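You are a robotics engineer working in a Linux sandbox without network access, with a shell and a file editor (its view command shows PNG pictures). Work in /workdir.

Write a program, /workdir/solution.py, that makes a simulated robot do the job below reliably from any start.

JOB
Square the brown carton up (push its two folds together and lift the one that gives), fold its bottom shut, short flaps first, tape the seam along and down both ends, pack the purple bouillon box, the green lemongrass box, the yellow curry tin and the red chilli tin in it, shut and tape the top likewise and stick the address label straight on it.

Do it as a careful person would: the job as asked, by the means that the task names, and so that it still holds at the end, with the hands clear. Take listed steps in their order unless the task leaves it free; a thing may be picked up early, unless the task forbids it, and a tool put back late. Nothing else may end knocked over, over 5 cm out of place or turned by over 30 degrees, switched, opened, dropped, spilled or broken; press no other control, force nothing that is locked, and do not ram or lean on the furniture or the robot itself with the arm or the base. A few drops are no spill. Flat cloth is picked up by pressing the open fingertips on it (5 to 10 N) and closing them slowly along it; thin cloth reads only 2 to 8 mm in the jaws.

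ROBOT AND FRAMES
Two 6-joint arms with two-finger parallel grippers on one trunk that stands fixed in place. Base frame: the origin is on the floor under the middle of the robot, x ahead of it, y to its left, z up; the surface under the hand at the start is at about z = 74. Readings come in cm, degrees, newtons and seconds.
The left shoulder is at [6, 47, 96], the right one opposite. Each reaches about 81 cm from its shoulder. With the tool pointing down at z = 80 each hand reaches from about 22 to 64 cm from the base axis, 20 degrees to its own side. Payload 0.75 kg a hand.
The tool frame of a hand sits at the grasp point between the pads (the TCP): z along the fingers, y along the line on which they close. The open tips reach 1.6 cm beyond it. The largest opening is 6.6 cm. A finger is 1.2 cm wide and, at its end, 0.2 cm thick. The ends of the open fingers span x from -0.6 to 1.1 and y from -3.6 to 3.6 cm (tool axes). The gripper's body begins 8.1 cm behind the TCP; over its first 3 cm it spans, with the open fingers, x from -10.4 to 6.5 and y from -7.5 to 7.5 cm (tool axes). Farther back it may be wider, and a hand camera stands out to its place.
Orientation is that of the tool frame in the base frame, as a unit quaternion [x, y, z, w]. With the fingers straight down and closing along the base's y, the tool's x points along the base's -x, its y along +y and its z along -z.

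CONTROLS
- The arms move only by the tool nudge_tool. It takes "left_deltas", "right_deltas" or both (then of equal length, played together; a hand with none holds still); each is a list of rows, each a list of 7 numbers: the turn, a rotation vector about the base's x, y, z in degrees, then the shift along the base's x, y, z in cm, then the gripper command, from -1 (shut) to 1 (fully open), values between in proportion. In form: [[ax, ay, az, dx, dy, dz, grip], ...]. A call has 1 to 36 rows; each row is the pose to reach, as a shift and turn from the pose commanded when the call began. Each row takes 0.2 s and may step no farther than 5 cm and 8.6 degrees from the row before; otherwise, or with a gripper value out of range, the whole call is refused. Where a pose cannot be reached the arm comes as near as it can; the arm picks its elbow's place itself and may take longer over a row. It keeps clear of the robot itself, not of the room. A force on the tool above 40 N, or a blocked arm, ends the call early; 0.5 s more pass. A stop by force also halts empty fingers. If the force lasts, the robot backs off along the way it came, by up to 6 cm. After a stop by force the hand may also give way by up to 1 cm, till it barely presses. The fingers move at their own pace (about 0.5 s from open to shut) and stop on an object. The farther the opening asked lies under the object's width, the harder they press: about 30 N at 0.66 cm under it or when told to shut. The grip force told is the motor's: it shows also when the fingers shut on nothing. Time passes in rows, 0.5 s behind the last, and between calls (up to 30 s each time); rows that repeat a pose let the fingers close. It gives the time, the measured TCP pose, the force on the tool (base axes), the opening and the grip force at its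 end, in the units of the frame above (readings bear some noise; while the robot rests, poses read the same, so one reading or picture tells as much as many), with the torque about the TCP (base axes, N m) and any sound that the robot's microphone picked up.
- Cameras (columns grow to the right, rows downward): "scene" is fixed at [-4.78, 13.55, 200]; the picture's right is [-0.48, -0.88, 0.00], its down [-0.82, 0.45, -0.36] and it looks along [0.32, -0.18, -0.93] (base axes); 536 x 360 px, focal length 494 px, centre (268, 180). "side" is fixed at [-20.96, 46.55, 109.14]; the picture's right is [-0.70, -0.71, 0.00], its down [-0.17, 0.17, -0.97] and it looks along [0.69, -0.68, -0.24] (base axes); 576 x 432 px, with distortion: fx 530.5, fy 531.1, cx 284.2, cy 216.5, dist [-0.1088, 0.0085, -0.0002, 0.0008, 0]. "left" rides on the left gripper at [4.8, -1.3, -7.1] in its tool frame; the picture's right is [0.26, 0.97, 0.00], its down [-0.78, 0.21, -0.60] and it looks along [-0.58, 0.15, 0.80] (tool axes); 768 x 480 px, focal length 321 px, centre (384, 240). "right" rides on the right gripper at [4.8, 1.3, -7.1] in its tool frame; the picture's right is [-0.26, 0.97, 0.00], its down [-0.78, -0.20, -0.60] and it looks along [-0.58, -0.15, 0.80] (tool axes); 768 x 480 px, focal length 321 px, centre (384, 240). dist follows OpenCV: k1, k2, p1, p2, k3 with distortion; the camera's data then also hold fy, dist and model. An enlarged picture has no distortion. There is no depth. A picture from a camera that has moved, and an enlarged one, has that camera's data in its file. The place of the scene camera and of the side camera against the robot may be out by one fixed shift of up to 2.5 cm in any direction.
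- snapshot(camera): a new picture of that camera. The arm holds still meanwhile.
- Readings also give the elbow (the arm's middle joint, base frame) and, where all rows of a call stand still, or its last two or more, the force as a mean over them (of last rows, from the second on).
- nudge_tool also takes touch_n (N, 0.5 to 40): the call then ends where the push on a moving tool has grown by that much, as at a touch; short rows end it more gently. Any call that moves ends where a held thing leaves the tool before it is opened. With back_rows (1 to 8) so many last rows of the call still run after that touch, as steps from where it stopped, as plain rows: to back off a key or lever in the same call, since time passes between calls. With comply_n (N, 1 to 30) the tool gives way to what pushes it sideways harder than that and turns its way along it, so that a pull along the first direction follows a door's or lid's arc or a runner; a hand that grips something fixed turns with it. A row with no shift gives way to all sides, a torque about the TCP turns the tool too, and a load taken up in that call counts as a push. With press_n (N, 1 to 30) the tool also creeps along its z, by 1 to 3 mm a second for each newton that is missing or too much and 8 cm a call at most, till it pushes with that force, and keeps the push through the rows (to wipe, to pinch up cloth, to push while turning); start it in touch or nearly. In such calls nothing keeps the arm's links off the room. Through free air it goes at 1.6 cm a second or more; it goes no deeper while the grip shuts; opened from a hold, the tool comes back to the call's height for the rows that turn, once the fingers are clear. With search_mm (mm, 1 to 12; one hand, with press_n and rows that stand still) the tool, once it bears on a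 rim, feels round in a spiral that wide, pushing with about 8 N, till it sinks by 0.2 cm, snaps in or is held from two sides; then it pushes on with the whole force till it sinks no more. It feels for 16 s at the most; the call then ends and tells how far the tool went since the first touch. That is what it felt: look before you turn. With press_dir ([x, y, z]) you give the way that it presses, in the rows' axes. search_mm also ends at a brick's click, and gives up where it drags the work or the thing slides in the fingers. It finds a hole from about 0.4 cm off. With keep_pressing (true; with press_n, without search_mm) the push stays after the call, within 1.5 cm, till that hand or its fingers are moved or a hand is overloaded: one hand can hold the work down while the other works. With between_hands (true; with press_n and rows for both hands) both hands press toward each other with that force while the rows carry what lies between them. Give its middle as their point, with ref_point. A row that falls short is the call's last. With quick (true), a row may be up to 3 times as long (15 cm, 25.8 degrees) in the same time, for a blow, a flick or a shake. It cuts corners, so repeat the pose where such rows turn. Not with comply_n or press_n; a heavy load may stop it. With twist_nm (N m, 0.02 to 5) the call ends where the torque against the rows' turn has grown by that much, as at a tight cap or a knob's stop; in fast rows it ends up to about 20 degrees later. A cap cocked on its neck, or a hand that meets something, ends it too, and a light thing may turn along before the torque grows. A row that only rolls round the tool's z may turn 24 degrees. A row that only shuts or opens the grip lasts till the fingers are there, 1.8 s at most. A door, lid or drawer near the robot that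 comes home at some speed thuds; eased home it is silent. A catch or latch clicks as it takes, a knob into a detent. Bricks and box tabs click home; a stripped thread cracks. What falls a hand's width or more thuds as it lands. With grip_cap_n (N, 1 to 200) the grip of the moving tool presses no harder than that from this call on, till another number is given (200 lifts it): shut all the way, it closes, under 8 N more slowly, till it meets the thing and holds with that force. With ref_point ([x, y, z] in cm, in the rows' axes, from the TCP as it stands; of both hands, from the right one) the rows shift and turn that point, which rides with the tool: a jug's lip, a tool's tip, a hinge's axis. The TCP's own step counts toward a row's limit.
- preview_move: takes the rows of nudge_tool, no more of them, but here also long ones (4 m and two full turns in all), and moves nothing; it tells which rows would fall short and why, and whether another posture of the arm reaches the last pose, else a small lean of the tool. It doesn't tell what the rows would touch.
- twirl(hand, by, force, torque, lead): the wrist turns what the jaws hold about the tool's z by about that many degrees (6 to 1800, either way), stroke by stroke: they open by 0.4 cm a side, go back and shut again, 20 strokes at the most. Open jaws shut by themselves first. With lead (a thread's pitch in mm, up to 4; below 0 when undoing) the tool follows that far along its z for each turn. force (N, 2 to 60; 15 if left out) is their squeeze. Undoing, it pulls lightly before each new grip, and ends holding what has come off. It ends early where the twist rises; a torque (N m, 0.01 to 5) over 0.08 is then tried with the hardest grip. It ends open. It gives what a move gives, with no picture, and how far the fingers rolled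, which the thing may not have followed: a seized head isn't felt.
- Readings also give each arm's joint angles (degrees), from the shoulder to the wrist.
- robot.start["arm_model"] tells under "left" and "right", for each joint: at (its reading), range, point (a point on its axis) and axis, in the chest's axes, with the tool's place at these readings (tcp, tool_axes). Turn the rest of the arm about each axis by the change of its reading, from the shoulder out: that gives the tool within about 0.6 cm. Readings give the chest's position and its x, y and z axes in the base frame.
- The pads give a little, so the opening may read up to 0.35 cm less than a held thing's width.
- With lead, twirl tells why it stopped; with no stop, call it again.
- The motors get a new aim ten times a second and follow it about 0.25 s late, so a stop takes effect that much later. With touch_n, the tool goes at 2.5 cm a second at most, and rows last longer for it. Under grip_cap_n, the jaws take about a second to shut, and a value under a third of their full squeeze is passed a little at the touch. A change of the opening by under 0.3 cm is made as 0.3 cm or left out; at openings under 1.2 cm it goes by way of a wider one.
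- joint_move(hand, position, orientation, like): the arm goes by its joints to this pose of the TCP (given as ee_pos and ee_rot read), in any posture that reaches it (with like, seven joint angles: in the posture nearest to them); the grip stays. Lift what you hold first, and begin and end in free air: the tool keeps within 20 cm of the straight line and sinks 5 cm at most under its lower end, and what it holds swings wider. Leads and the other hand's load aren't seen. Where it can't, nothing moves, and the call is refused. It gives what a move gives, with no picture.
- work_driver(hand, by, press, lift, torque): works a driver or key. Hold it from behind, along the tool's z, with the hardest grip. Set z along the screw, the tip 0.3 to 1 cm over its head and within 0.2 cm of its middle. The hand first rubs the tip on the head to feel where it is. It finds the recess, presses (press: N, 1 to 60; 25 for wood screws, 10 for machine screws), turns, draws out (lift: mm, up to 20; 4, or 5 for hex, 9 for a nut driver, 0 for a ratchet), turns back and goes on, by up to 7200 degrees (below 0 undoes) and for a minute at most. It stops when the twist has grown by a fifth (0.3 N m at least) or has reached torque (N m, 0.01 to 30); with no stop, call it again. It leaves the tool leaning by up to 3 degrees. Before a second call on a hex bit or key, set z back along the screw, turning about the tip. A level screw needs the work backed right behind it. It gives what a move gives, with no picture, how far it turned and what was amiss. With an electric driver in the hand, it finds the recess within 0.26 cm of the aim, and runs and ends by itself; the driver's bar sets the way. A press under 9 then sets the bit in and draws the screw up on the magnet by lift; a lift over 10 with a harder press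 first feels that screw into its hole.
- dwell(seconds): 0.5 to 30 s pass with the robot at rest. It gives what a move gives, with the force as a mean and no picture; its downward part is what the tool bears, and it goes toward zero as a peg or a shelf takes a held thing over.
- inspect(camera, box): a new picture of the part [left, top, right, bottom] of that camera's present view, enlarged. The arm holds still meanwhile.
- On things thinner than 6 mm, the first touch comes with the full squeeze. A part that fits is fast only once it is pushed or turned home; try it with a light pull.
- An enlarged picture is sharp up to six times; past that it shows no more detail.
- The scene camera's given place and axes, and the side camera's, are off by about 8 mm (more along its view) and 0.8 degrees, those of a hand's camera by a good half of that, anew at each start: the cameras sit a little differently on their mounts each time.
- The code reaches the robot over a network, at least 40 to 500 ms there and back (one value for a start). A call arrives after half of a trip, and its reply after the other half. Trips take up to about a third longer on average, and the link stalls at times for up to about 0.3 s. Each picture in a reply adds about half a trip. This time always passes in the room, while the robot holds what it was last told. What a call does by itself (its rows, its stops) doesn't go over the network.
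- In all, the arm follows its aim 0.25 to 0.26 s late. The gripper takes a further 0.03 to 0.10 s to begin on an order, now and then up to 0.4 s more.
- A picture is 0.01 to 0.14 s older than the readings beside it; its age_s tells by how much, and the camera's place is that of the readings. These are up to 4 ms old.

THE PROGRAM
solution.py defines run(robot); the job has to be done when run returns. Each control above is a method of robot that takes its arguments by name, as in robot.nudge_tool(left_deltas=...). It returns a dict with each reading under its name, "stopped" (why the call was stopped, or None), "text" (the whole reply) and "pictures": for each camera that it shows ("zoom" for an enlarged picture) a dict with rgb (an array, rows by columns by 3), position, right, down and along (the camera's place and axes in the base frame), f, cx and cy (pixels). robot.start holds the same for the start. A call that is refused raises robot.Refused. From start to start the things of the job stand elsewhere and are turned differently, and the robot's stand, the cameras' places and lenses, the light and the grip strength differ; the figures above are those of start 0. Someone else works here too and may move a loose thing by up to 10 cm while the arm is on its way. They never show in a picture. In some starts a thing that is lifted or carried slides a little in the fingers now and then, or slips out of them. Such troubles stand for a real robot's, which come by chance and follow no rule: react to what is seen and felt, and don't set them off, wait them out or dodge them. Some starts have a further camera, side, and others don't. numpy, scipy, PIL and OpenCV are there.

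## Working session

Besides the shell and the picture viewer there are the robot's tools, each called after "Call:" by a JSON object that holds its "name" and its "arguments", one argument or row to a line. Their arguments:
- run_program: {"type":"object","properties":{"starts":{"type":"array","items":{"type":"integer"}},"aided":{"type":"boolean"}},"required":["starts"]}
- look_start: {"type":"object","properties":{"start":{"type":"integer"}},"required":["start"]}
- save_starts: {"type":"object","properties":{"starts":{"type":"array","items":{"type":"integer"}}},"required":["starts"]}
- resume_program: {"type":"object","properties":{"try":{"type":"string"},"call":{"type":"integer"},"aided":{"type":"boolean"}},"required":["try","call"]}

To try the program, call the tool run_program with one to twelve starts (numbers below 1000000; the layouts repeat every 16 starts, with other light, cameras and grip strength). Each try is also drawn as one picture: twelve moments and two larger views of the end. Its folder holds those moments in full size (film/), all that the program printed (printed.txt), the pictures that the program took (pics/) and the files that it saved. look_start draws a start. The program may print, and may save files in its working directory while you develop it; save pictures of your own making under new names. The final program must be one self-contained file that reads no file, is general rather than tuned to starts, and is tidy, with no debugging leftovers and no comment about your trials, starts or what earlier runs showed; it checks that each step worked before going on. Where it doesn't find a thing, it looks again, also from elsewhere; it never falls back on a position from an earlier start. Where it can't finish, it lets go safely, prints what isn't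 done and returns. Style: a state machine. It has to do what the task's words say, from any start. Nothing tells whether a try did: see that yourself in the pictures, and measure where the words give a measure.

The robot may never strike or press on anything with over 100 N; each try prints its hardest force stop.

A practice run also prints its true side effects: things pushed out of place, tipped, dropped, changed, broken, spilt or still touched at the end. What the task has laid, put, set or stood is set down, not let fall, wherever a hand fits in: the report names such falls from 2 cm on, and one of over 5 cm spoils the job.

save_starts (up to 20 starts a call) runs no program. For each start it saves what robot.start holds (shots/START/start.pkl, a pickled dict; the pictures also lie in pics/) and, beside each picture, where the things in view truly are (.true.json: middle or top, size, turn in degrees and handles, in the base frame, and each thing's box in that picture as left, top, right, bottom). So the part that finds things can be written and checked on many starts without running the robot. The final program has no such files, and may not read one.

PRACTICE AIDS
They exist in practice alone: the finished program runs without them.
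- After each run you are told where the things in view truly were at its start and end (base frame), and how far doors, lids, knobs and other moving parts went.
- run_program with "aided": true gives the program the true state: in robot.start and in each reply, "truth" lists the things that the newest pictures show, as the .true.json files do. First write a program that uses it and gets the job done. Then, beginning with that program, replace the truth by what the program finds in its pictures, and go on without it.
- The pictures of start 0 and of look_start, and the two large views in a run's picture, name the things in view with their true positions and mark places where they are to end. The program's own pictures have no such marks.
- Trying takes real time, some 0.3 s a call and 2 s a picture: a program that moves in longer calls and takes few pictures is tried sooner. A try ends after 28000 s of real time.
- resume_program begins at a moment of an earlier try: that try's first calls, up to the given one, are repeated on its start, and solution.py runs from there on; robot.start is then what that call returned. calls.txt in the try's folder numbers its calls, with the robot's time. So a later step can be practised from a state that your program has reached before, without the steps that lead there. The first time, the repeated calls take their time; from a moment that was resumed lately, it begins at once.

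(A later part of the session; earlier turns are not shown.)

Call:
{"name": "run_program", "arguments": {
  "starts": [120,121,125,128,132,133,134,135,142,143],
  "aided": true
}}

```text
start 120: the program ran to its end; ended at 870 s after 672 calls; force stops 1, the hardest at 40 N; side effects: none; picture: runs/145_start120/film.png
truly, at the start (base frame, cm): purple bouillon box middle [36.5, 14.4, 75.6], turned 177.0 degrees; brown carton inside top [38.8, -3.4, 81.8], turned -76.0 degrees; green lemongrass box middle [39.8, 23.9, 75.7], turned 159.0 degrees; yellow curry tin middle [52.4, 16.5, 75.9], turned -108.0 degrees; red chilli tin middle [52.5, 27.1, 75.8], turned 156.0 degrees; address label middle [62.8, 21.5, 81.5], turned -105.0 degrees; brown carton back bottom flap middle [38.0, -19.0, 75.1], turned to 0.0 degrees (shut 90.0, open 0.0); brown carton back wall middle [46.6, -17.0, 75.1], turned to 178.0 degrees (shut 90.0, open 0.0); brown carton right bottom flap middle [39.2, -22.4, 74.4], turned to -0.0 degrees (shut 90.0, open 0.0); brown carton front bottom flap middle [34.5, -4.5, 74.2], turned to 0.0 degrees (shut 90.0, open 0.0); black pepper shaker middle [43.4, 46.5, 76.8], turned -90.0 degrees; brown carton right wall middle [47.5, -20.4, 74.4], turned to 2.0 degrees (shut 90.0, open 0.0); blue toothpick holder middle [36.2, 43.5, 76.9], turned -90.0 degrees; brown carton left bottom flap middle [34.1, -1.0, 74.8], turned to 0.0 degrees (shut 90.0, open 0.0); brown carton left wall middle [42.3, 1.0, 74.8], turned to 2.0 degrees (shut 90.0, open 0.0); brown carton back top flap middle [55.3, -14.9, 75.1], turned to 0.0 degrees (shut 90.0, open 0.0)
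truly, at the end (base frame, cm): brown carton middle [45.2, -8.9, 79.2], turned -45.0 degrees; purple bouillon box middle [43.2, -11.5, 76.3], turned 140.0 degrees; brown carton inside top [39.7, -14.3, 74.8], turned -45.0 degrees; green lemongrass box middle [37.3, -16.6, 76.4], turned 135.0 degrees; yellow curry tin middle [42.3, -12.0, 79.8], turned -36.0 degrees; red chilli tin middle [58.7, 31.2, 75.8], turned 157.0 degrees; address label middle [62.8, 21.5, 81.5], turned -105.0 degrees; green dip pot middle [36.2, 67.2, 75.8], turned -90.0 degrees; yellow dip pot middle [36.2, 58.5, 75.8], turned -90.0 degrees; thumb nut middle [39.1, -62.5, 74.6], turned -90.0 degrees; wooden leg middle [46.1, -58.8, 78.0], turned -90.0 degrees; broth cup lid middle [43.4, 63.0, 75.4], turned -90.0 degrees; thumb nut middle [39.1, -56.9, 74.6], turned -90.0 degrees; white salt shaker middle [43.4, 54.0, 76.8], turned -90.0 degrees; wooden leg middle [46.1, -53.2, 78.0], turned -90.0 degrees; small sherry glass middle [36.2, 50.5, 76.8], turned -90.0 degrees
truly, parts that move: brown carton back bottom flap turns from 90 (shut) to 0 (open) degrees: 0 at the start, -28.2 to 90.4 on the way, 90.3 at the end; brown carton back wall turns from 90 (shut) to 0 (open) degrees: 178 at the start, 45 to 178 on the way, 92.6 at the end; brown carton right bottom flap turns from 90 (shut) to 0 (open) degrees: -0 at the start, -0.1 to 154.1 on the way, 89.9 at the end; brown carton front bottom flap turns from 90 (shut) to 0 (open) degrees: 0 at the start, -1.5 to 90.3 on the way, 90.2 at the end; brown carton right wall turns from 90 (shut) to 0 (open) degrees: 2 at the start, 2 to 88.1 on the way, 87.4 at the end; brown carton left bottom flap turns from 90 (shut) to 0 (open) degrees: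 0 at the start, 0 to 152.6 on the way, 89.9 at the end; brown carton left wall turns from 90 (shut) to 0 (open) degrees: 2 at the start, 2 to 135 on the way, 87.4 at the end; brown carton back top flap turns from 90 (shut) to 0 (open) degrees: 0 at the start, -52.8 to 1.3 on the way, -25.8 at the end
tape: the tape does not stick to the wall
while letting go: stopped in row 4 (right hand): the force on the tool passed its limit at 40 N (the readings are from after the stop); the commanded pose is now the measured one
pack: stopped in row 4 (left hand): the held thing left the tool; the commanded pose is now the measured one
pack: the red chilli tin is not where it was
pack: no way to get at the red chilli tin
pack: no way to get at the red chilli tin
pack: no way to get at the red chilli tin
pack: no way to get at the red chilli tin
Not done: pack the goods, fold its top, tape its top, stick the label on.

start 121: the program ran to its end; ended at 1289 s after 762 calls; force stops 0; side effects: none; picture: runs/145_start121/film.png
truly, at the start (base frame, cm): brown carton middle [48.3, -12.5, 74.2], turned -102.0 degrees; purple bouillon box middle [27.0, -9.3, 75.6], turned -124.0 degrees; brown carton inside top [43.9, -11.6, 81.8], turned -102.0 degrees; green lemongrass box middle [29.4, 8.9, 75.7], turned 153.0 degrees; yellow curry tin middle [44.8, 7.2, 75.9], turned -115.0 degrees; red chilli tin middle [36.9, 17.5, 75.8], turned 82.0 degrees; address label middle [56.7, 9.0, 81.5], turned -103.0 degrees; brown carton back bottom flap middle [36.5, -25.3, 75.1], turned to 0.0 degrees (shut 90.0, open 0.0); brown carton front bottom flap middle [39.6, -10.6, 74.2], turned to 0.0 degrees (shut 90.0, open 0.0); brown carton right bottom flap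 middle [36.1, -28.8, 74.4], turned to -0.0 degrees (shut 90.0, open 0.0); brown carton back wall middle [45.2, -27.2, 75.1], turned to 178.0 degrees (shut 90.0, open 0.0); brown carton left bottom flap middle [40.7, -7.3, 74.8], turned to 0.0 degrees (shut 90.0, open 0.0); brown carton left wall middle [49.0, -9.1, 74.8], turned to 2.0 degrees (shut 90.0, open 0.0); brown carton back top flap middle [53.9, -29.0, 75.1], turned to 0.0 degrees (shut 90.0, open 0.0); brown carton front top flap middle [57.0, -14.3, 74.2], turned to 0.0 degrees (shut 90.0, open 0.0); brown carton left top flap middle [57.3, -10.8, 74.8], turned to 0.0 degrees (shut 90.0, open 0.0)
truly, at the end (base frame, cm): brown carton middle [47.2, -7.8, 79.2], turned -44.0 degrees; purple bouillon box middle [44.6, -10.7, 76.3], turned 131.0 degrees; brown carton inside top [41.9, -13.3, 74.8], turned -44.0 degrees; green lemongrass box middle [39.5, -15.8, 76.4], turned 135.0 degrees; yellow curry tin middle [45.4, -10.0, 79.8], turned 1.0 degrees; red chilli tin middle [39.7, -15.6, 79.9], turned -33.0 degrees; address label middle [44.4, -11.6, 84.5], turned -134.0 degrees; wooden leg middle [36.1, -68.2, 78.0], turned -90.0 degrees; wooden leg middle [36.1, -73.8, 78.0], turned -90.0 degrees; wooden leg middle [36.1, -79.4, 78.0], turned -90.0 degrees; thumb nut middle [29.1, -66.3, 74.6], turned -90.0 degrees; thumb nut middle [29.1, -71.9, 74.6], turned -90.0 degrees; wooden leg middle [36.1, -85.0, 78.0], turned -90.0 degrees; thumb nut middle [29.1, -77.5, 74.6], turned -90.0 degrees; snuffer lid middle [27.1, -85.4, 75.1], turned -90.0 degrees; steel drip dish middle [49.6, -68.5, 75.0], turned -90.0 degrees
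truly, parts that move: brown carton back bottom flap turns from 90 (shut) to 0 (open) degrees: 0 at the start, -26.8 to 90.4 on the way, 90 at the end; brown carton front bottom flap turns from 90 (shut) to 0 (open) degrees: 0 at the start, -1.5 to 90.4 on the way, 90 at the end; brown carton right bottom flap turns from 90 (shut) to 0 (open) degrees: -0 at the start, -0.1 to 155.1 on the way, 89.7 at the end; brown carton back wall turns from 90 (shut) to 0 (open) degrees: 178 at the start, 45 to 178 on the way, 92.5 at the end; brown carton left bottom flap turns from 90 (shut) to 0 (open) degrees: 0 at the start, 0 to 154.4 on the way, 89.7 at the end; brown carton left wall turns from 90 (shut) to 0 (open) degrees: 2 at the start, 2 to 135 on the way, 87.5 at the end; brown carton back top flap turns from 90 (shut) to 0 (open) degrees: 0 at the start, -52.5 to 90.4 on the way, 90.2 at the end; brown carton front top flap turns from 90 (shut) to 0 (open) degrees: 0 at the start, -51.8 to 90.4 on the way, 90.4 at the end
The carton is packed, taped and labelled.

start 125: the program ran to its end; ended at 1427 s after 831 calls; force stops 0; side effects: none; picture: runs/145_start125/film.png
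truly, at the start (base frame, cm): brown carton middle [42.7, -23.6, 74.2], turned -82.0 degrees; purple bouillon box middle [33.8, -0.9, 75.6], turned 157.0 degrees; brown carton inside top [38.3, -24.2, 81.8], turned -82.0 degrees; green lemongrass box middle [32.9, 10.7, 75.7], turned -48.0 degrees; yellow curry tin middle [44.5, -6.1, 75.9], turned -116.0 degrees; red chilli tin middle [52.9, 10.4, 75.8], turned -53.0 degrees; address label middle [61.4, 6.8, 81.5], turned -93.0 degrees; blue toothpick holder middle [31.2, 23.5, 76.9], turned -90.0 degrees; black pepper shaker middle [38.4, 26.5, 76.8], turned -90.0 degrees; brown carton left bottom flap middle [33.8, -21.4, 74.8], turned to 0.0 degrees (shut 90.0, open 0.0); brown carton left wall middle [42.2, -20.1, 74.8], turned to 2.0 degrees (shut 90.0, open 0.0); brown carton front bottom flap middle [33.9, -24.9, 74.2], turned to 0.0 degrees (shut 90.0, open 0.0); small sherry glass middle [31.2, 30.5, 76.8], turned -90.0 degrees; brown carton left top flap middle [50.6, -18.9, 74.8], turned to 0.0 degrees (shut 90.0, open 0.0); white salt shaker middle [38.4, 34.0, 76.8], turned -90.0 degrees; brown carton front top flap middle [51.5, -22.3, 74.2], turned to 0.0 degrees (shut 90.0, open 0.0)
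truly, at the end (base frame, cm): brown carton middle [48.2, -8.0, 79.2], turned -39.0 degrees; purple bouillon box middle [46.2, -11.2, 76.3], turned 137.0 degrees; brown carton inside top [43.4, -13.9, 74.8], turned -39.0 degrees; green lemongrass box middle [41.8, -17.2, 76.4], turned -39.0 degrees; yellow curry tin middle [46.6, -10.2, 79.8], turned 44.0 degrees; red chilli tin middle [41.9, -16.5, 79.9], turned 30.0 degrees; address label middle [46.0, -11.9, 84.5], turned -129.0 degrees; wooden leg middle [41.1, -73.2, 78.0], turned -90.0 degrees; wooden leg middle [41.1, -78.8, 78.0], turned -90.0 degrees; thumb nut middle [34.1, -71.3, 74.6], turned -90.0 degrees; thumb nut middle [34.1, -76.9, 74.6], turned -90.0 degrees; wooden leg middle [41.1, -84.4, 78.0], turned -90.0 degrees; thumb nut middle [34.1, -82.5, 74.6], turned -90.0 degrees; wooden leg middle [41.1, -90.0, 78.0], turned -90.0 degrees; snuffer lid middle [32.1, -90.4, 75.1], turned -90.0 degrees; steel drip dish middle [54.6, -73.5, 75.0], turned -90.0 degrees
truly, parts that move: brown carton left bottom flap turns from 90 (shut) to 0 (open) degrees: 0 at the start, 0 to 154.4 on the way, 89.7 at the end; brown carton left wall turns from 90 (shut) to 0 (open) degrees: 2 at the start, 2 to 135 on the way, 87.5 at the end; brown carton front bottom flap turns from 90 (shut) to 0 (open) degrees: 0 at the start, -0.9 to 90.4 on the way, 90 at the end; brown carton left top flap turns from 90 (shut) to 0 (open) degrees: 0 at the start, 0 to 155.7 on the way, 91.7 at the end; brown carton front top flap turns from 90 (shut) to 0 (open) degrees: 0 at the start, -53.4 to 90.4 on the way, 90.4 at the end; brown carton back bottom flap turns from 90 (shut) to 0 (open) degrees: 0 at the start, -28.4 to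 90.4 on the way, 90 at the end; brown carton back wall turns from 90 (shut) to 0 (open) degrees: 178 at the start, 45 to 178 on the way, 92.5 at the end; brown carton right bottom flap turns from 90 (shut) to 0 (open) degrees: -0 at the start, -0.3 to 156 on the way, 89.7 at the end
The carton is packed, taped and labelled.

start 128: the program ran to its end; ended at 1287 s after 817 calls; force stops 1, the hardest at 52 N; side effects: none; picture: runs/145_start128/film.png
truly, at the start (base frame, cm): brown carton middle [40.5, -16.9, 74.2], turned -94.0 degrees; purple bouillon box middle [26.2, 4.3, 75.6], turned 63.0 degrees; brown carton inside top [36.1, -16.6, 81.8], turned -94.0 degrees; green lemongrass box middle [30.8, 15.3, 75.7], turned -166.0 degrees; yellow curry tin middle [44.7, 1.9, 75.9], turned -104.0 degrees; red chilli tin middle [35.7, 1.9, 75.8], turned -130.0 degrees; address label middle [54.2, 8.5, 81.5], turned -88.0 degrees; brown carton left wall middle [40.8, -13.4, 74.8], turned to 2.0 degrees (shut 90.0, open 0.0); brown carton left bottom flap middle [32.4, -12.8, 74.8], turned to 0.0 degrees (shut 90.0, open 0.0); brown carton front bottom flap middle [31.7, -16.2, 74.2], turned to 0.0 degrees (shut 90.0, open 0.0); brown carton back wall middle [39.4, -31.9, 75.1], turned to 178.0 degrees (shut 90.0, open 0.0); brown carton left top flap middle [49.3, -14.1, 74.8], turned to 0.0 degrees (shut 90.0, open 0.0); brown carton front top flap middle [49.4, -17.6, 74.2], turned to 0.0 degrees (shut 90.0, open 0.0); brown carton back bottom flap middle [30.5, -31.2, 75.1], turned to 0.0 degrees (shut 90.0, open 0.0); brown carton right wall middle [39.1, -35.4, 74.4], turned to 2.0 degrees (shut 90.0, open 0.0); brown carton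 back top flap middle [48.2, -32.6, 75.1], turned to 0.0 degrees (shut 90.0, open 0.0)
truly, at the end (base frame, cm): brown carton middle [46.3, -7.9, 79.2], turned -41.0 degrees; purple bouillon box middle [44.1, -10.7, 76.3], turned 136.0 degrees; brown carton inside top [41.2, -13.7, 74.8], turned -41.0 degrees; green lemongrass box middle [39.4, -16.7, 76.4], turned 139.0 degrees; yellow curry tin middle [44.5, -10.1, 79.8], turned -1.0 degrees; red chilli tin middle [39.5, -16.4, 79.9], turned 130.0 degrees; address label middle [44.0, -11.9, 84.5], turned -130.0 degrees; wooden leg middle [36.1, -68.2, 78.0], turned -90.0 degrees; wooden leg middle [36.1, -73.8, 78.0], turned -90.0 degrees; wooden leg middle [36.1, -79.4, 78.0], turned -90.0 degrees; thumb nut middle [29.1, -66.3, 74.6], turned -90.0 degrees; thumb nut middle [29.1, -71.9, 74.6], turned -90.0 degrees; wooden leg middle [36.1, -85.0, 78.0], turned -90.0 degrees; green dip pot middle [26.2, 52.2, 75.8], turned -90.0 degrees; steel drip dish middle [49.6, -68.5, 75.0], turned -90.0 degrees; broth cup lid middle [33.4, 48.0, 75.4], turned -90.0 degrees
truly, parts that move: brown carton left wall turns from 90 (shut) to 0 (open) degrees: 2 at the start, 2 to 135 on the way, 87.5 at the end; brown carton left bottom flap turns from 90 (shut) to 0 (open) degrees: 0 at the start, 0 to 154.3 on the way, 89.7 at the end; brown carton front bottom flap turns from 90 (shut) to 0 (open) degrees: 0 at the start, 0 to 90.4 on the way, 90 at the end; brown carton back wall turns from 90 (shut) to 0 (open) degrees: 178 at the start, 45 to 178 on the way, 92.5 at the end; brown carton left top flap turns from 90 (shut) to 0 (open) degrees: 0 at the start, 0 to 154.1 on the way, 91.9 at the end; brown carton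 front top flap turns from 90 (shut) to 0 (open) degrees: 0 at the start, -53.2 to 90.4 on the way, 90.4 at the end; brown carton back bottom flap turns from 90 (shut) to 0 (open) degrees: 0 at the start, -28.8 to 90.4 on the way, 90 at the end; brown carton right wall turns from 90 (shut) to 0 (open) degrees: 2 at the start, 2 to 89.4 on the way, 87.5 at the end
pack: the purple bouillon box is not where it was
pack: stopped (right hand): the force on the tool passed its limit at 52 N (the readings are from after the stop); the commanded pose is now the measured one
The carton is packed, taped and labelled.

start 132: the program ran to its end; ended at 1160 s after 736 calls; force stops 0; side effects: none; picture: runs/145_start132/film.png
truly, at the start (base frame, cm): brown carton middle [38.2, -7.2, 74.2], turned -80.0 degrees; purple bouillon box middle [37.1, 15.9, 75.6], turned -93.0 degrees; brown carton inside top [33.8, -8.0, 81.8], turned -80.0 degrees; green lemongrass box middle [35.2, 26.6, 75.7], turned -9.0 degrees; yellow curry tin middle [47.3, 11.6, 75.9], turned 154.0 degrees; red chilli tin middle [47.1, 21.9, 75.8], turned 43.0 degrees; address label middle [57.5, 16.6, 81.5], turned -80.0 degrees; brown carton left wall middle [37.5, -3.8, 74.8], turned to 2.0 degrees (shut 90.0, open 0.0); brown carton left bottom flap middle [29.2, -5.3, 74.8], turned to 0.0 degrees (shut 90.0, open 0.0); brown carton front bottom flap middle [29.4, -8.8, 74.2], turned to 0.0 degrees (shut 90.0, open 0.0); blue toothpick holder middle [31.2, 38.5, 76.9], turned -90.0 degrees; brown carton left top flap middle [45.9, -2.3, 74.8], turned to 0.0 degrees (shut 90.0, open 0.0); brown carton front top flap middle [46.9, -5.7, 74.2], turned to 0.0 degrees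 (shut 90.0, open 0.0); black pepper shaker middle [38.4, 41.5, 76.8], turned -90.0 degrees; brown carton back wall middle [40.8, -22.0, 75.1], turned to 178.0 degrees (shut 90.0, open 0.0); brown carton back bottom flap middle [32.1, -23.6, 75.1], turned to 0.0 degrees (shut 90.0, open 0.0)
truly, at the end (base frame, cm): brown carton middle [47.0, -8.5, 79.2], turned -47.0 degrees; purple bouillon box middle [44.5, -11.1, 76.3], turned 138.0 degrees; brown carton inside top [41.4, -13.7, 74.8], turned -47.0 degrees; green lemongrass box middle [38.0, -15.1, 76.4], turned 131.0 degrees; yellow curry tin middle [45.2, -11.3, 79.8], turned 45.0 degrees; red chilli tin middle [38.9, -16.6, 79.9], turned -69.0 degrees; address label middle [43.6, -12.0, 84.5], turned -137.0 degrees; wooden leg middle [41.1, -63.8, 78.0], turned -90.0 degrees; wooden leg middle [41.1, -75.0, 78.0], turned -90.0 degrees; green dip pot middle [31.2, 62.2, 75.8], turned -90.0 degrees; wooden leg middle [41.1, -58.2, 78.0], turned -90.0 degrees; thumb nut middle [34.1, -61.9, 74.6], turned -90.0 degrees; broth cup lid middle [38.4, 58.0, 75.4], turned -90.0 degrees; yellow dip pot middle [31.2, 53.5, 75.8], turned -90.0 degrees; thumb nut middle [34.1, -56.3, 74.6], turned -90.0 degrees; brass flame cover middle [33.1, -83.8, 74.9], turned -90.0 degrees
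truly, parts that move: brown carton left wall turns from 90 (shut) to 0 (open) degrees: 2 at the start, 2 to 135 on the way, 87.5 at the end; brown carton left bottom flap turns from 90 (shut) to 0 (open) degrees: 0 at the start, 0 to 152.3 on the way, 89.7 at the end; brown carton front bottom flap turns from 90 (shut) to 0 (open) degrees: 0 at the start, -1.5 to 90.4 on the way, 90 at the end; brown carton left top flap turns from 90 (shut) to 0 (open) degrees: 0 at the start, 0 to 139.2 on the way, 90 at the end; brown carton front top flap turns from 90 (shut) to 0 (open) degrees: 0 at the start, -53.4 to 90.4 on the way, 90.4 at the end; brown carton back wall turns from 90 (shut) to 0 (open) degrees: 178 at the start, 45 to 178 on the way, 92.5 at the end; brown carton back bottom flap turns from 90 (shut) to 0 (open) degrees: 0 at the start, -28 to 90.5 on the way, 90 at the end; brown carton right bottom flap turns from 90 (shut) to 0 (open) degrees: -0 at the start, -0.1 to 158.1 on the way, 89.7 at the end
The carton is packed, taped and labelled.

start 133: the program ran to its end; ended at 1242 s after 847 calls; force stops 0; side effects: none; picture: runs/145_start133/film.png
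truly, at the start (base frame, cm): brown carton middle [37.3, -12.5, 74.2], turned -80.0 degrees; purple bouillon box middle [39.0, 12.4, 75.6], turned 7.0 degrees; brown carton inside top [32.9, -13.3, 81.8], turned -80.0 degrees; green lemongrass box middle [26.5, 11.8, 75.7], turned 120.0 degrees; yellow curry tin middle [43.1, 4.2, 75.9], turned -90.0 degrees; red chilli tin middle [56.9, -12.1, 75.8], turned -135.0 degrees; address label middle [57.0, 12.3, 81.5], turned -114.0 degrees; brown carton back wall middle [39.9, -27.3, 75.1], turned to 178.0 degrees (shut 90.0, open 0.0); brown carton right wall middle [40.5, -30.7, 74.4], turned to 2.0 degrees (shut 90.0, open 0.0); brown carton back bottom flap middle [31.2, -28.8, 75.1], turned to 0.0 degrees (shut 90.0, open 0.0); brown carton back top flap middle [48.7, -25.7, 75.1], turned to 0.0 degrees (shut 90.0, open 0.0); brown carton right bottom flap middle [32.2, -32.2, 74.4], turned to -0.0 degrees (shut 90.0, open 0.0); brown carton left wall middle [36.7, -9.0, 74.8], turned to 2.0 degrees (shut 90.0, open 0.0); brown carton front bottom flap middle [28.5, -14.1, 74.2], turned to 0.0 degrees (shut 90.0, open 0.0); brown carton front top flap middle [46.0, -11.0, 74.2], turned to 0.0 degrees (shut 90.0, open 0.0); blue toothpick holder middle [26.2, 28.5, 76.9], turned -90.0 degrees
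truly, at the end (base frame, cm): brown carton middle [47.8, -6.1, 79.2], turned -44.0 degrees; purple bouillon box middle [45.6, -9.1, 76.3], turned -47.0 degrees; brown carton inside top [42.4, -11.6, 74.8], turned -44.0 degrees; green lemongrass box middle [39.9, -13.9, 76.4], turned -42.0 degrees; yellow curry tin middle [45.7, -8.0, 79.8], turned 5.0 degrees; red chilli tin middle [39.8, -13.8, 79.9], turned -35.0 degrees; address label middle [44.8, -9.8, 84.5], turned -134.0 degrees; wooden leg middle [36.1, -68.2, 78.0], turned -90.0 degrees; wooden leg middle [36.1, -73.8, 78.0], turned -90.0 degrees; wooden leg middle [36.1, -79.4, 78.0], turned -90.0 degrees; thumb nut middle [29.1, -66.3, 74.6], turned -90.0 degrees; thumb nut middle [29.1, -71.9, 74.6], turned -90.0 degrees; wooden leg middle [36.1, -85.0, 78.0], turned -90.0 degrees; green dip pot middle [26.2, 52.2, 75.8], turned -90.0 degrees; steel drip dish middle [49.6, -68.5, 75.0], turned -90.0 degrees; broth cup lid middle [33.4, 48.0, 75.4], turned -90.0 degrees
truly, parts that move: brown carton back wall turns from 90 (shut) to 0 (open) degrees: 178 at the start, 45 to 178 on the way, 92.5 at the end; brown carton right wall turns from 90 (shut) to 0 (open) degrees: 2 at the start, 2 to 89.3 on the way, 87.5 at the end; brown carton back bottom flap turns from 90 (shut) to 0 (open) degrees: 0 at the start, -31.5 to 90.5 on the way, 90 at the end; brown carton back top flap turns from 90 (shut) to 0 (open) degrees: 0 at the start, -53.7 to 90.4 on the way, 90.3 at the end; brown carton right bottom flap turns from 90 (shut) to 0 (open) degrees: -0 at the start, -0.1 to 158.5 on the way, 89.7 at the end; brown carton left wall turns from 90 (shut) to 0 (open) degrees: 2 at the start, 2 to 135 on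 the way, 87.5 at the end; brown carton front bottom flap turns from 90 (shut) to 0 (open) degrees: 0 at the start, 0 to 90.4 on the way, 90 at the end; brown carton front top flap turns from 90 (shut) to 0 (open) degrees: 0 at the start, -52.2 to 90.4 on the way, 90.3 at the end
pack: the green lemongrass box is not where it was
pack: the red chilli tin is not where it was
The carton is packed, taped and labelled.

start 134: the program ran to its end; ended at 1056 s after 729 calls; force stops 0; side effects: none; picture: runs/145_start134/film.png
truly, at the start (base frame, cm): brown carton middle [37.5, -5.0, 74.2], turned -102.0 degrees; purple bouillon box middle [31.8, 18.1, 75.6], turned 37.0 degrees; brown carton inside top [33.2, -4.1, 81.8], turned -102.0 degrees; green lemongrass box middle [44.8, 26.2, 75.7], turned -152.0 degrees; yellow curry tin middle [45.3, 13.7, 75.9], turned 52.0 degrees; red chilli tin middle [55.3, 8.2, 75.8], turned 130.0 degrees; address label middle [60.6, 20.3, 81.5], turned -89.0 degrees; brown carton back wall middle [34.4, -19.7, 75.1], turned to 178.0 degrees (shut 90.0, open 0.0); brown carton back bottom flap middle [25.7, -17.9, 75.1], turned to 0.0 degrees (shut 90.0, open 0.0); brown carton front bottom flap middle [28.8, -3.2, 74.2], turned to 0.0 degrees (shut 90.0, open 0.0); brown carton left wall middle [38.2, -1.6, 74.8], turned to 2.0 degrees (shut 90.0, open 0.0); brown carton left bottom flap middle [29.9, 0.1, 74.8], turned to 0.0 degrees (shut 90.0, open 0.0); brown carton back top flap middle [43.1, -21.5, 75.1], turned to 0.0 degrees (shut 90.0, open 0.0); brown carton front top flap middle [46.2, -6.9, 74.2], turned to 0.0 degrees (shut 90.0, open 0.0); brown carton left top flap middle [46.6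, -3.4, 74.8], turned to 0.0 degrees (shut 90.0, open 0.0); blue toothpick holder middle [26.2, 38.5, 76.9], turned -90.0 degrees
truly, at the end (base frame, cm): brown carton middle [46.6, -7.9, 79.2], turned -46.0 degrees; purple bouillon box middle [43.9, -10.3, 76.3], turned 144.0 degrees; brown carton inside top [41.0, -13.2, 74.8], turned -46.0 degrees; green lemongrass box middle [38.7, -15.8, 76.4], turned -46.0 degrees; yellow curry tin middle [45.0, -10.6, 79.8], turned -32.0 degrees; red chilli tin middle [38.5, -15.6, 79.9], turned -144.0 degrees; address label middle [43.8, -11.6, 84.6], turned -135.0 degrees; wooden leg middle [36.1, -69.4, 78.0], turned -90.0 degrees; wooden leg middle [36.1, -63.8, 78.0], turned -90.0 degrees; wooden leg middle [36.1, -75.0, 78.0], turned -90.0 degrees; wooden leg middle [36.1, -58.2, 78.0], turned -90.0 degrees; green dip pot middle [26.2, 62.2, 75.8], turned -90.0 degrees; thumb nut middle [29.1, -67.5, 74.6], turned -90.0 degrees; thumb nut middle [29.1, -61.9, 74.6], turned -90.0 degrees; snuffer lid middle [27.1, -75.4, 75.1], turned -90.0 degrees; broth cup lid middle [33.4, 58.0, 75.4], turned -90.0 degrees
truly, parts that move: brown carton back wall turns from 90 (shut) to 0 (open) degrees: 178 at the start, 45 to 178 on the way, 92.5 at the end; brown carton back bottom flap turns from 90 (shut) to 0 (open) degrees: 0 at the start, -25.2 to 90.4 on the way, 90 at the end; brown carton front bottom flap turns from 90 (shut) to 0 (open) degrees: 0 at the start, -1.5 to 90.4 on the way, 90 at the end; brown carton left wall turns from 90 (shut) to 0 (open) degrees: 2 at the start, 2 to 135 on the way, 87.5 at the end; brown carton left bottom flap turns from 90 (shut) to 0 (open) degrees: 0 at the start, 0 to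 153.1 on the way, 89.7 at the end; brown carton back top flap turns from 90 (shut) to 0 (open) degrees: 0 at the start, -53.3 to 90.5 on the way, 90.4 at the end; brown carton front top flap turns from 90 (shut) to 0 (open) degrees: 0 at the start, -53.2 to 90.4 on the way, 90.4 at the end; brown carton left top flap turns from 90 (shut) to 0 (open) degrees: 0 at the start, 0 to 154.1 on the way, 92.5 at the end
pack: the yellow curry tin is not where it was
The carton is packed, taped and labelled.

start 135: the program ran to its end; ended at 1356 s after 806 calls; force stops 0; side effects: none; picture: runs/145_start135/film.png
truly, at the start (base frame, cm): brown carton middle [49.2, -17.8, 74.2], turned -107.0 degrees; purple bouillon box middle [26.9, -7.8, 75.6], turned 107.0 degrees; brown carton inside top [45.0, -16.5, 81.8], turned -107.0 degrees; green lemongrass box middle [26.4, 12.0, 75.7], turned -57.0 degrees; yellow curry tin middle [42.3, 2.2, 75.9], turned -106.0 degrees; red chilli tin middle [44.3, 13.0, 75.8], turned 22.0 degrees; address label middle [55.7, 8.0, 81.5], turned -66.0 degrees; blue toothpick holder middle [26.2, 28.5, 76.9], turned -90.0 degrees; brown carton left bottom flap middle [42.2, -11.9, 74.8], turned to 0.0 degrees (shut 90.0, open 0.0); label feeder middle [58.1, 9.0, 77.7], turned -66.0 degrees; black pepper shaker middle [33.4, 31.5, 76.8], turned -90.0 degrees; brown carton front bottom flap middle [40.8, -15.1, 74.2], turned to 0.0 degrees (shut 90.0, open 0.0); brown carton left wall middle [50.3, -14.4, 74.8], turned to 2.0 degrees (shut 90.0, open 0.0); small sherry glass middle [26.2, 35.5, 76.8], turned -90.0 degrees; white salt shaker middle [33.4, 39.0, 76.8], turned -90.0 degrees; brown carton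 back bottom flap middle [36.3, -29.5, 75.1], turned to 0.0 degrees (shut 90.0, open 0.0)
truly, at the end (base frame, cm): brown carton middle [49.4, -11.4, 79.2], turned -47.0 degrees; purple bouillon box middle [47.2, -15.0, 76.3], turned 134.0 degrees; brown carton inside top [43.8, -16.6, 74.8], turned -47.0 degrees; green lemongrass box middle [40.7, -18.7, 76.4], turned -47.0 degrees; yellow curry tin middle [47.3, -13.3, 79.8], turned 23.0 degrees; red chilli tin middle [41.1, -18.6, 79.9], turned 97.0 degrees; address label middle [46.0, -15.3, 84.5], turned -137.0 degrees; wooden leg middle [36.1, -68.2, 78.0], turned -90.0 degrees; wooden leg middle [36.1, -73.8, 78.0], turned -90.0 degrees; wooden leg middle [36.1, -79.4, 78.0], turned -90.0 degrees; thumb nut middle [29.1, -71.9, 74.6], turned -90.0 degrees; thumb nut middle [29.1, -66.3, 74.6], turned -90.0 degrees; wooden leg middle [36.1, -85.0, 78.0], turned -90.0 degrees; thumb nut middle [29.1, -77.5, 74.6], turned -90.0 degrees; snuffer lid middle [27.1, -85.4, 75.1], turned -90.0 degrees; steel drip dish middle [49.6, -68.5, 75.0], turned -90.0 degrees
truly, parts that move: brown carton left bottom flap turns from 90 (shut) to 0 (open) degrees: 0 at the start, 0 to 156.9 on the way, 89.7 at the end; brown carton front bottom flap turns from 90 (shut) to 0 (open) degrees: 0 at the start, -2.4 to 90.4 on the way, 90 at the end; brown carton left wall turns from 90 (shut) to 0 (open) degrees: 2 at the start, 2 to 135 on the way, 87.5 at the end; brown carton back bottom flap turns from 90 (shut) to 0 (open) degrees: 0 at the start, -26.8 to 90.4 on the way, 90 at the end; brown carton right bottom flap turns from 90 (shut) to 0 (open) degrees: -0 at the start, -0.6 to 155.9 on the way, 89.7 at the end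; brown carton back wall turns from 90 (shut) to 0 (open) degrees: 178 at the start, 45 to 178 on the way, 92.5 at the end; brown carton left top flap turns from 90 (shut) to 0 (open) degrees: 0 at the start, 0 to 139.1 on the way, 90 at the end; brown carton back top flap turns from 90 (shut) to 0 (open) degrees: 0 at the start, -54.4 to 90.4 on the way, 90.3 at the end
make_room: the yellow curry tin is not where it was
The carton is packed, taped and labelled.

start 142: the program ran to its end; ended at 1494 s after 813 calls; force stops 0; side effects: none; picture: runs/145_start142/film.png
truly, at the start (base frame, cm): brown carton middle [45.7, -15.0, 74.2], turned -107.0 degrees; purple bouillon box middle [33.1, 17.8, 75.6], turned -164.0 degrees; brown carton inside top [41.4, -13.7, 81.8], turned -107.0 degrees; green lemongrass box middle [38.8, 5.1, 75.7], turned -9.0 degrees; yellow curry tin middle [50.1, 3.6, 75.9], turned 94.0 degrees; red chilli tin middle [54.8, 19.6, 75.8], turned -161.0 degrees; address label middle [59.1, 6.7, 81.5], turned -92.0 degrees; brown carton left bottom flap middle [38.6, -9.2, 74.8], turned to 0.0 degrees (shut 90.0, open 0.0); brown carton front bottom flap middle [37.2, -12.4, 74.2], turned to 0.0 degrees (shut 90.0, open 0.0); brown carton left wall middle [46.7, -11.6, 74.8], turned to 2.0 degrees (shut 90.0, open 0.0); brown carton back bottom flap middle [32.9, -26.8, 75.1], turned to 0.0 degrees (shut 90.0, open 0.0); brown carton back wall middle [41.4, -29.3, 75.1], turned to 178.0 degrees (shut 90.0, open 0.0); brown carton left top flap middle [54.8, -14.0, 74.8], turned to 0.0 degrees (shut 90.0, open 0.0); brown carton front top flap middle [54.2, -17.5, 74.2], turned to 0.0 degrees (shut 90.0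, open 0.0); brown carton right bottom flap middle [32.3, -30.3, 74.4], turned to -0.0 degrees (shut 90.0, open 0.0); brown carton back top flap middle [49.9, -31.9, 75.1], turned to 0.0 degrees (shut 90.0, open 0.0)
truly, at the end (base frame, cm): brown carton middle [47.4, -8.7, 79.2], turned -44.0 degrees; purple bouillon box middle [45.0, -11.6, 76.3], turned -44.0 degrees; brown carton inside top [42.0, -14.2, 74.8], turned -44.0 degrees; green lemongrass box middle [39.7, -16.8, 76.4], turned 133.0 degrees; yellow curry tin middle [45.2, -10.5, 79.8], turned -160.0 degrees; red chilli tin middle [40.0, -16.9, 79.9], turned -82.0 degrees; address label middle [45.0, -12.5, 84.5], turned -134.0 degrees; wooden leg middle [41.1, -68.8, 78.0], turned -90.0 degrees; wooden leg middle [41.1, -74.4, 78.0], turned -90.0 degrees; wooden leg middle [41.1, -63.2, 78.0], turned -90.0 degrees; wooden leg middle [41.1, -80.0, 78.0], turned -90.0 degrees; thumb nut middle [34.1, -66.9, 74.6], turned -90.0 degrees; thumb nut middle [34.1, -72.5, 74.6], turned -90.0 degrees; thumb nut middle [34.1, -61.3, 74.6], turned -90.0 degrees; snuffer lid middle [32.1, -80.4, 75.1], turned -90.0 degrees; thumb nut middle [40.6, -85.7, 74.6], turned -90.0 degrees
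truly, parts that move: brown carton left bottom flap turns from 90 (shut) to 0 (open) degrees: 0 at the start, 0 to 155.7 on the way, 89.7 at the end; brown carton front bottom flap turns from 90 (shut) to 0 (open) degrees: 0 at the start, -1.5 to 90.4 on the way, 90 at the end; brown carton left wall turns from 90 (shut) to 0 (open) degrees: 2 at the start, 2 to 135 on the way, 87.5 at the end; brown carton back bottom flap turns from 90 (shut) to 0 (open) degrees: 0 at the start, -27.6 to 90.5 on the way, 90 at the end; brown carton back wall turns from 90 (shut) to 0 (open) degrees: 178 at the start, 45 to 178 on the way, 92.5 at the end; brown carton left top flap turns from 90 (shut) to 0 (open) degrees: 0 at the start, 0 to 153.8 on the way, 91.6 at the end; brown carton front top flap turns from 90 (shut) to 0 (open) degrees: 0 at the start, -52.4 to 90.4 on the way, 90.4 at the end; brown carton right bottom flap turns from 90 (shut) to 0 (open) degrees: -0 at the start, -0.7 to 159.7 on the way, 89.7 at the end
pack: the red chilli tin is not where it was
The carton is packed, taped and labelled.

start 143: the program ran to its end; ended at 1089 s after 677 calls; force stops 0; side effects: none; picture: runs/145_start143/film.png
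truly, at the start (base frame, cm): brown carton middle [45.5, -8.9, 74.2], turned -102.0 degrees; purple bouillon box middle [31.0, 7.4, 75.6], turned 2.0 degrees; brown carton inside top [41.2, -8.0, 81.8], turned -102.0 degrees; green lemongrass box middle [35.3, 17.6, 75.7], turned 170.0 degrees; yellow curry tin middle [47.6, 11.3, 75.9], turned 104.0 degrees; red chilli tin middle [47.9, 21.3, 75.8], turned 159.0 degrees; address label middle [58.3, 16.7, 81.5], turned -80.0 degrees; brown carton front bottom flap middle [36.8, -7.2, 74.2], turned to 0.0 degrees (shut 90.0, open 0.0); brown carton left bottom flap middle [37.9, -3.8, 74.8], turned to 0.0 degrees (shut 90.0, open 0.0); brown carton back bottom flap middle [33.8, -21.8, 75.1], turned to 0.0 degrees (shut 90.0, open 0.0); brown carton left wall middle [46.2, -5.5, 74.8], turned to 2.0 degrees (shut 90.0, open 0.0); brown carton back wall middle [42.5, -23.6, 75.1], turned to 178.0 degrees (shut 90.0, open 0.0); brown carton left top flap middle [54.5, -7.2, 74.8], turned to 0.0 degrees (shut 90.0, open 0.0); blue toothpick holder middle [26.2, 33.5, 76.9], turned -90.0 degrees; brown carton front top flap middle [54.2, -10.7, 74.2], turned to 0.0 degrees (shut 90.0, open 0.0); black pepper shaker middle [33.4, 36.5, 76.8], turned -90.0 degrees
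truly, at the end (base frame, cm): brown carton middle [46.6, -8.0, 79.2], turned -44.0 degrees; purple bouillon box middle [44.4, -11.0, 76.3], turned -40.0 degrees; brown carton inside top [41.2, -13.5, 74.8], turned -44.0 degrees; green lemongrass box middle [39.0, -16.1, 76.4], turned -44.0 degrees; yellow curry tin middle [44.7, -11.1, 79.8], turned 2.0 degrees; red chilli tin middle [39.2, -16.3, 79.9], turned -121.0 degrees; address label middle [43.5, -12.3, 84.5], turned -134.0 degrees; wooden leg middle [36.1, -68.8, 78.0], turned -90.0 degrees; wooden leg middle [36.1, -74.4, 78.0], turned -90.0 degrees; wooden leg middle [36.1, -63.2, 78.0], turned -90.0 degrees; wooden leg middle [36.1, -80.0, 78.0], turned -90.0 degrees; thumb nut middle [29.1, -61.3, 74.6], turned -90.0 degrees; thumb nut middle [35.6, -85.7, 74.6], turned -90.0 degrees; steel drip dish middle [49.6, -63.5, 75.0], turned -90.0 degrees; brass flame cover middle [28.1, -88.8, 74.9], turned -90.0 degrees; yellow dip pot middle [26.2, 48.5, 75.8], turned -90.0 degrees
truly, parts that move: brown carton front bottom flap turns from 90 (shut) to 0 (open) degrees: 0 at the start, -0.7 to 90.3 on the way, 90 at the end; brown carton left bottom flap turns from 90 (shut) to 0 (open) degrees: 0 at the start, 0 to 153 on the way, 89.7 at the end; brown carton back bottom flap turns from 90 (shut) to 0 (open) degrees: 0 at the start, -25.2 to 90.4 on the way, 90 at the end; brown carton left wall turns from 90 (shut) to 0 (open) degrees: 2 at the start, 2 to 135 on the way, 87.5 at the end; brown carton back wall turns from 90 (shut) to 0 (open) degrees: 178 at the start, 45 to 178 on the way, 92.5 at the end; brown carton left top flap turns from 90 (shut) to 0 (open) degrees: 0 at the start, -0.4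 to 151.6 on the way, 90.7 at the end; brown carton front top flap turns from 90 (shut) to 0 (open) degrees: 0 at the start, -53.6 to 90.4 on the way, 90.4 at the end; brown carton back top flap turns from 90 (shut) to 0 (open) degrees: 0 at the start, -53.2 to 90.4 on the way, 90.3 at the end
The carton is packed, taped and labelled.
```

```bash
cd /workdir; grep '^!!\|^==' runs/145_start120/log.txt | cut -c1-200; ls runs/145_start120/*trouble*; grep '^!!\|^==' runs/145_start128/log.txt | cut -c1-200 | sed -n 14,40p; ls runs/145_start128/*trouble*
```

```text
== survey at call None t 0 cpu 0
== calibrate at call 2 t 4 cpu 1
== take_stock at call 61 t 74 cpu 4
== make_room at call 61 t 74 cpu 5
== stand_up at call 61 t 74 cpu 5
== square at call 104 t 125 cpu 6
== short_flaps at call 122 t 170 cpu 6
== long_flaps at call 153 t 220 cpu 10
== fetch_gun at call 186 t 264 cpu 12
== hang_gun at call 198 t 284 cpu 13
== tape at call 202 t 287 cpu 13
!! tape: the tape does not stick to the wall
!! while letting go: stopped in row 4 (right hand): the force on the tool passed its limit at 40 N (the readings are from after the stop); the commanded pose is now the measured one
== find_gun at call 255 t 372 cpu 14
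== hold_shut at call 255 t 372 cpu 15
== fetch_gun at call 263 t 382 cpu 16
== hang_gun at call 274 t 400 cpu 17
== tape at call 278 t 403 cpu 17
== return_gun at call 316 t 459 cpu 18
== find_gun at call 323 t 480 cpu 18
== check_tape at call 324 t 483 cpu 19
== turn_over at call 338 t 498 cpu 20
== open_top at call 355 t 530 cpu 20
== pack at call 392 t 582 cpu 22
== pack at call 416 t 609 cpu 24
== pack at call 449 t 648 cpu 27
== pack at call 473 t 676 cpu 30
== pack at call 506 t 716 cpu 33
== pack at call 529 t 742 cpu 35
== pack at call 557 t 775 cpu 37
!! pack: stopped in row 4 (left hand): the held thing left the tool; the commanded pose is now the measured one
== pack at call 582 t 801 cpu 38
!! pack: the red chilli tin is not where it was
== pack at call 600 t 818 cpu 39
!! pack: no way to get at the red chilli tin
== pack at call 609 t 821 cpu 40
!! pack: no way to get at the red chilli tin
== pack at call 629 t 836 cpu 40
!! pack: no way to get at the red chilli tin
== pack at call 649 t 852 cpu 41
!! pack: no way to get at the red chilli tin
!! Not done: pack the goods, fold its top, tape its top, stick the label on.
runs/145_start120/f241_trouble_scene.jpg
runs/145_start120/f242_trouble_left.jpg
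runs/145_start120/f243_trouble_right.jpg
runs/145_start120/f576_trouble_scene.jpg
runs/145_start120/f577_trouble_left.jpg
runs/145_start120/f578_trouble_right.jpg
runs/145_start120/f594_trouble_scene.jpg
runs/145_start120/f595_trouble_left.jpg
runs/145_start120/f596_trouble_right.jpg
runs/145_start120/f605_trouble_scene.jpg
runs/145_start120/f606_trouble_left.jpg
runs/145_start120/f607_trouble_right.jpg
runs/145_start120/f624_trouble_scene.jpg
runs/145_start120/f625_trouble_left.jpg
runs/145_start120/f626_trouble_right.jpg
runs/145_start120/f644_trouble_scene.jpg
runs/145_start120/f645_trouble_left.jpg
runs/145_start120/f646_trouble_right.jpg
runs/145_start120/f664_trouble_scene.jpg
runs/145_start120/f665_trouble_left.jpg
runs/145_start120/f666_trouble_right.jpg
== tape at call 264 t 418 cpu 16
== return_gun at call 297 t 478 cpu 16
== find_gun at call 304 t 501 cpu 16
== check_tape at call 305 t 504 cpu 18
== turn_over at call 319 t 522 cpu 18
== open_top at call 333 t 552 cpu 19
== pack at call 369 t 611 cpu 20
== pack at call 409 t 671 cpu 25
!! pack: the purple bouillon box is not where it was
== pack at call 432 t 698 cpu 28
== pack at call 448 t 715 cpu 29
== pack at call 483 t 759 cpu 30
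== pack at call 507 t 794 cpu 33
== pack at call 538 t 836 cpu 34
!! pack: stopped (right hand): the force on the tool passed its limit at 52 N (the readings are from after the stop); the commanded pose is now the measured one
== pack at call 575 t 889 cpu 36
== pack at call 607 t 934 cpu 39
== short_flaps at call 639 t 978 cpu 40
== long_flaps at call 683 t 1050 cpu 42
== fetch_gun at call 707 t 1092 cpu 45
== hang_gun at call 718 t 1113 cpu 46
== tape at call 728 t 1125 cpu 46
== return_gun at call 761 t 1185 cpu 47
== find_gun at call 768 t 1209 cpu 47
== check_tape at call 769 t 1212 cpu 48
== stick_label at call 783 t 1230 cpu 49
== check_label at call 813 t 1286 cpu 50
runs/145_start128/f424_trouble_scene.jpg
runs/145_start128/f425_trouble_left.jpg
runs/145_start128/f426_trouble_right.jpg
runs/145_start128/f563_trouble_scene.jpg
runs/145_start128/f564_trouble_left.jpg
runs/145_start128/f565_trouble_right.jpg
```

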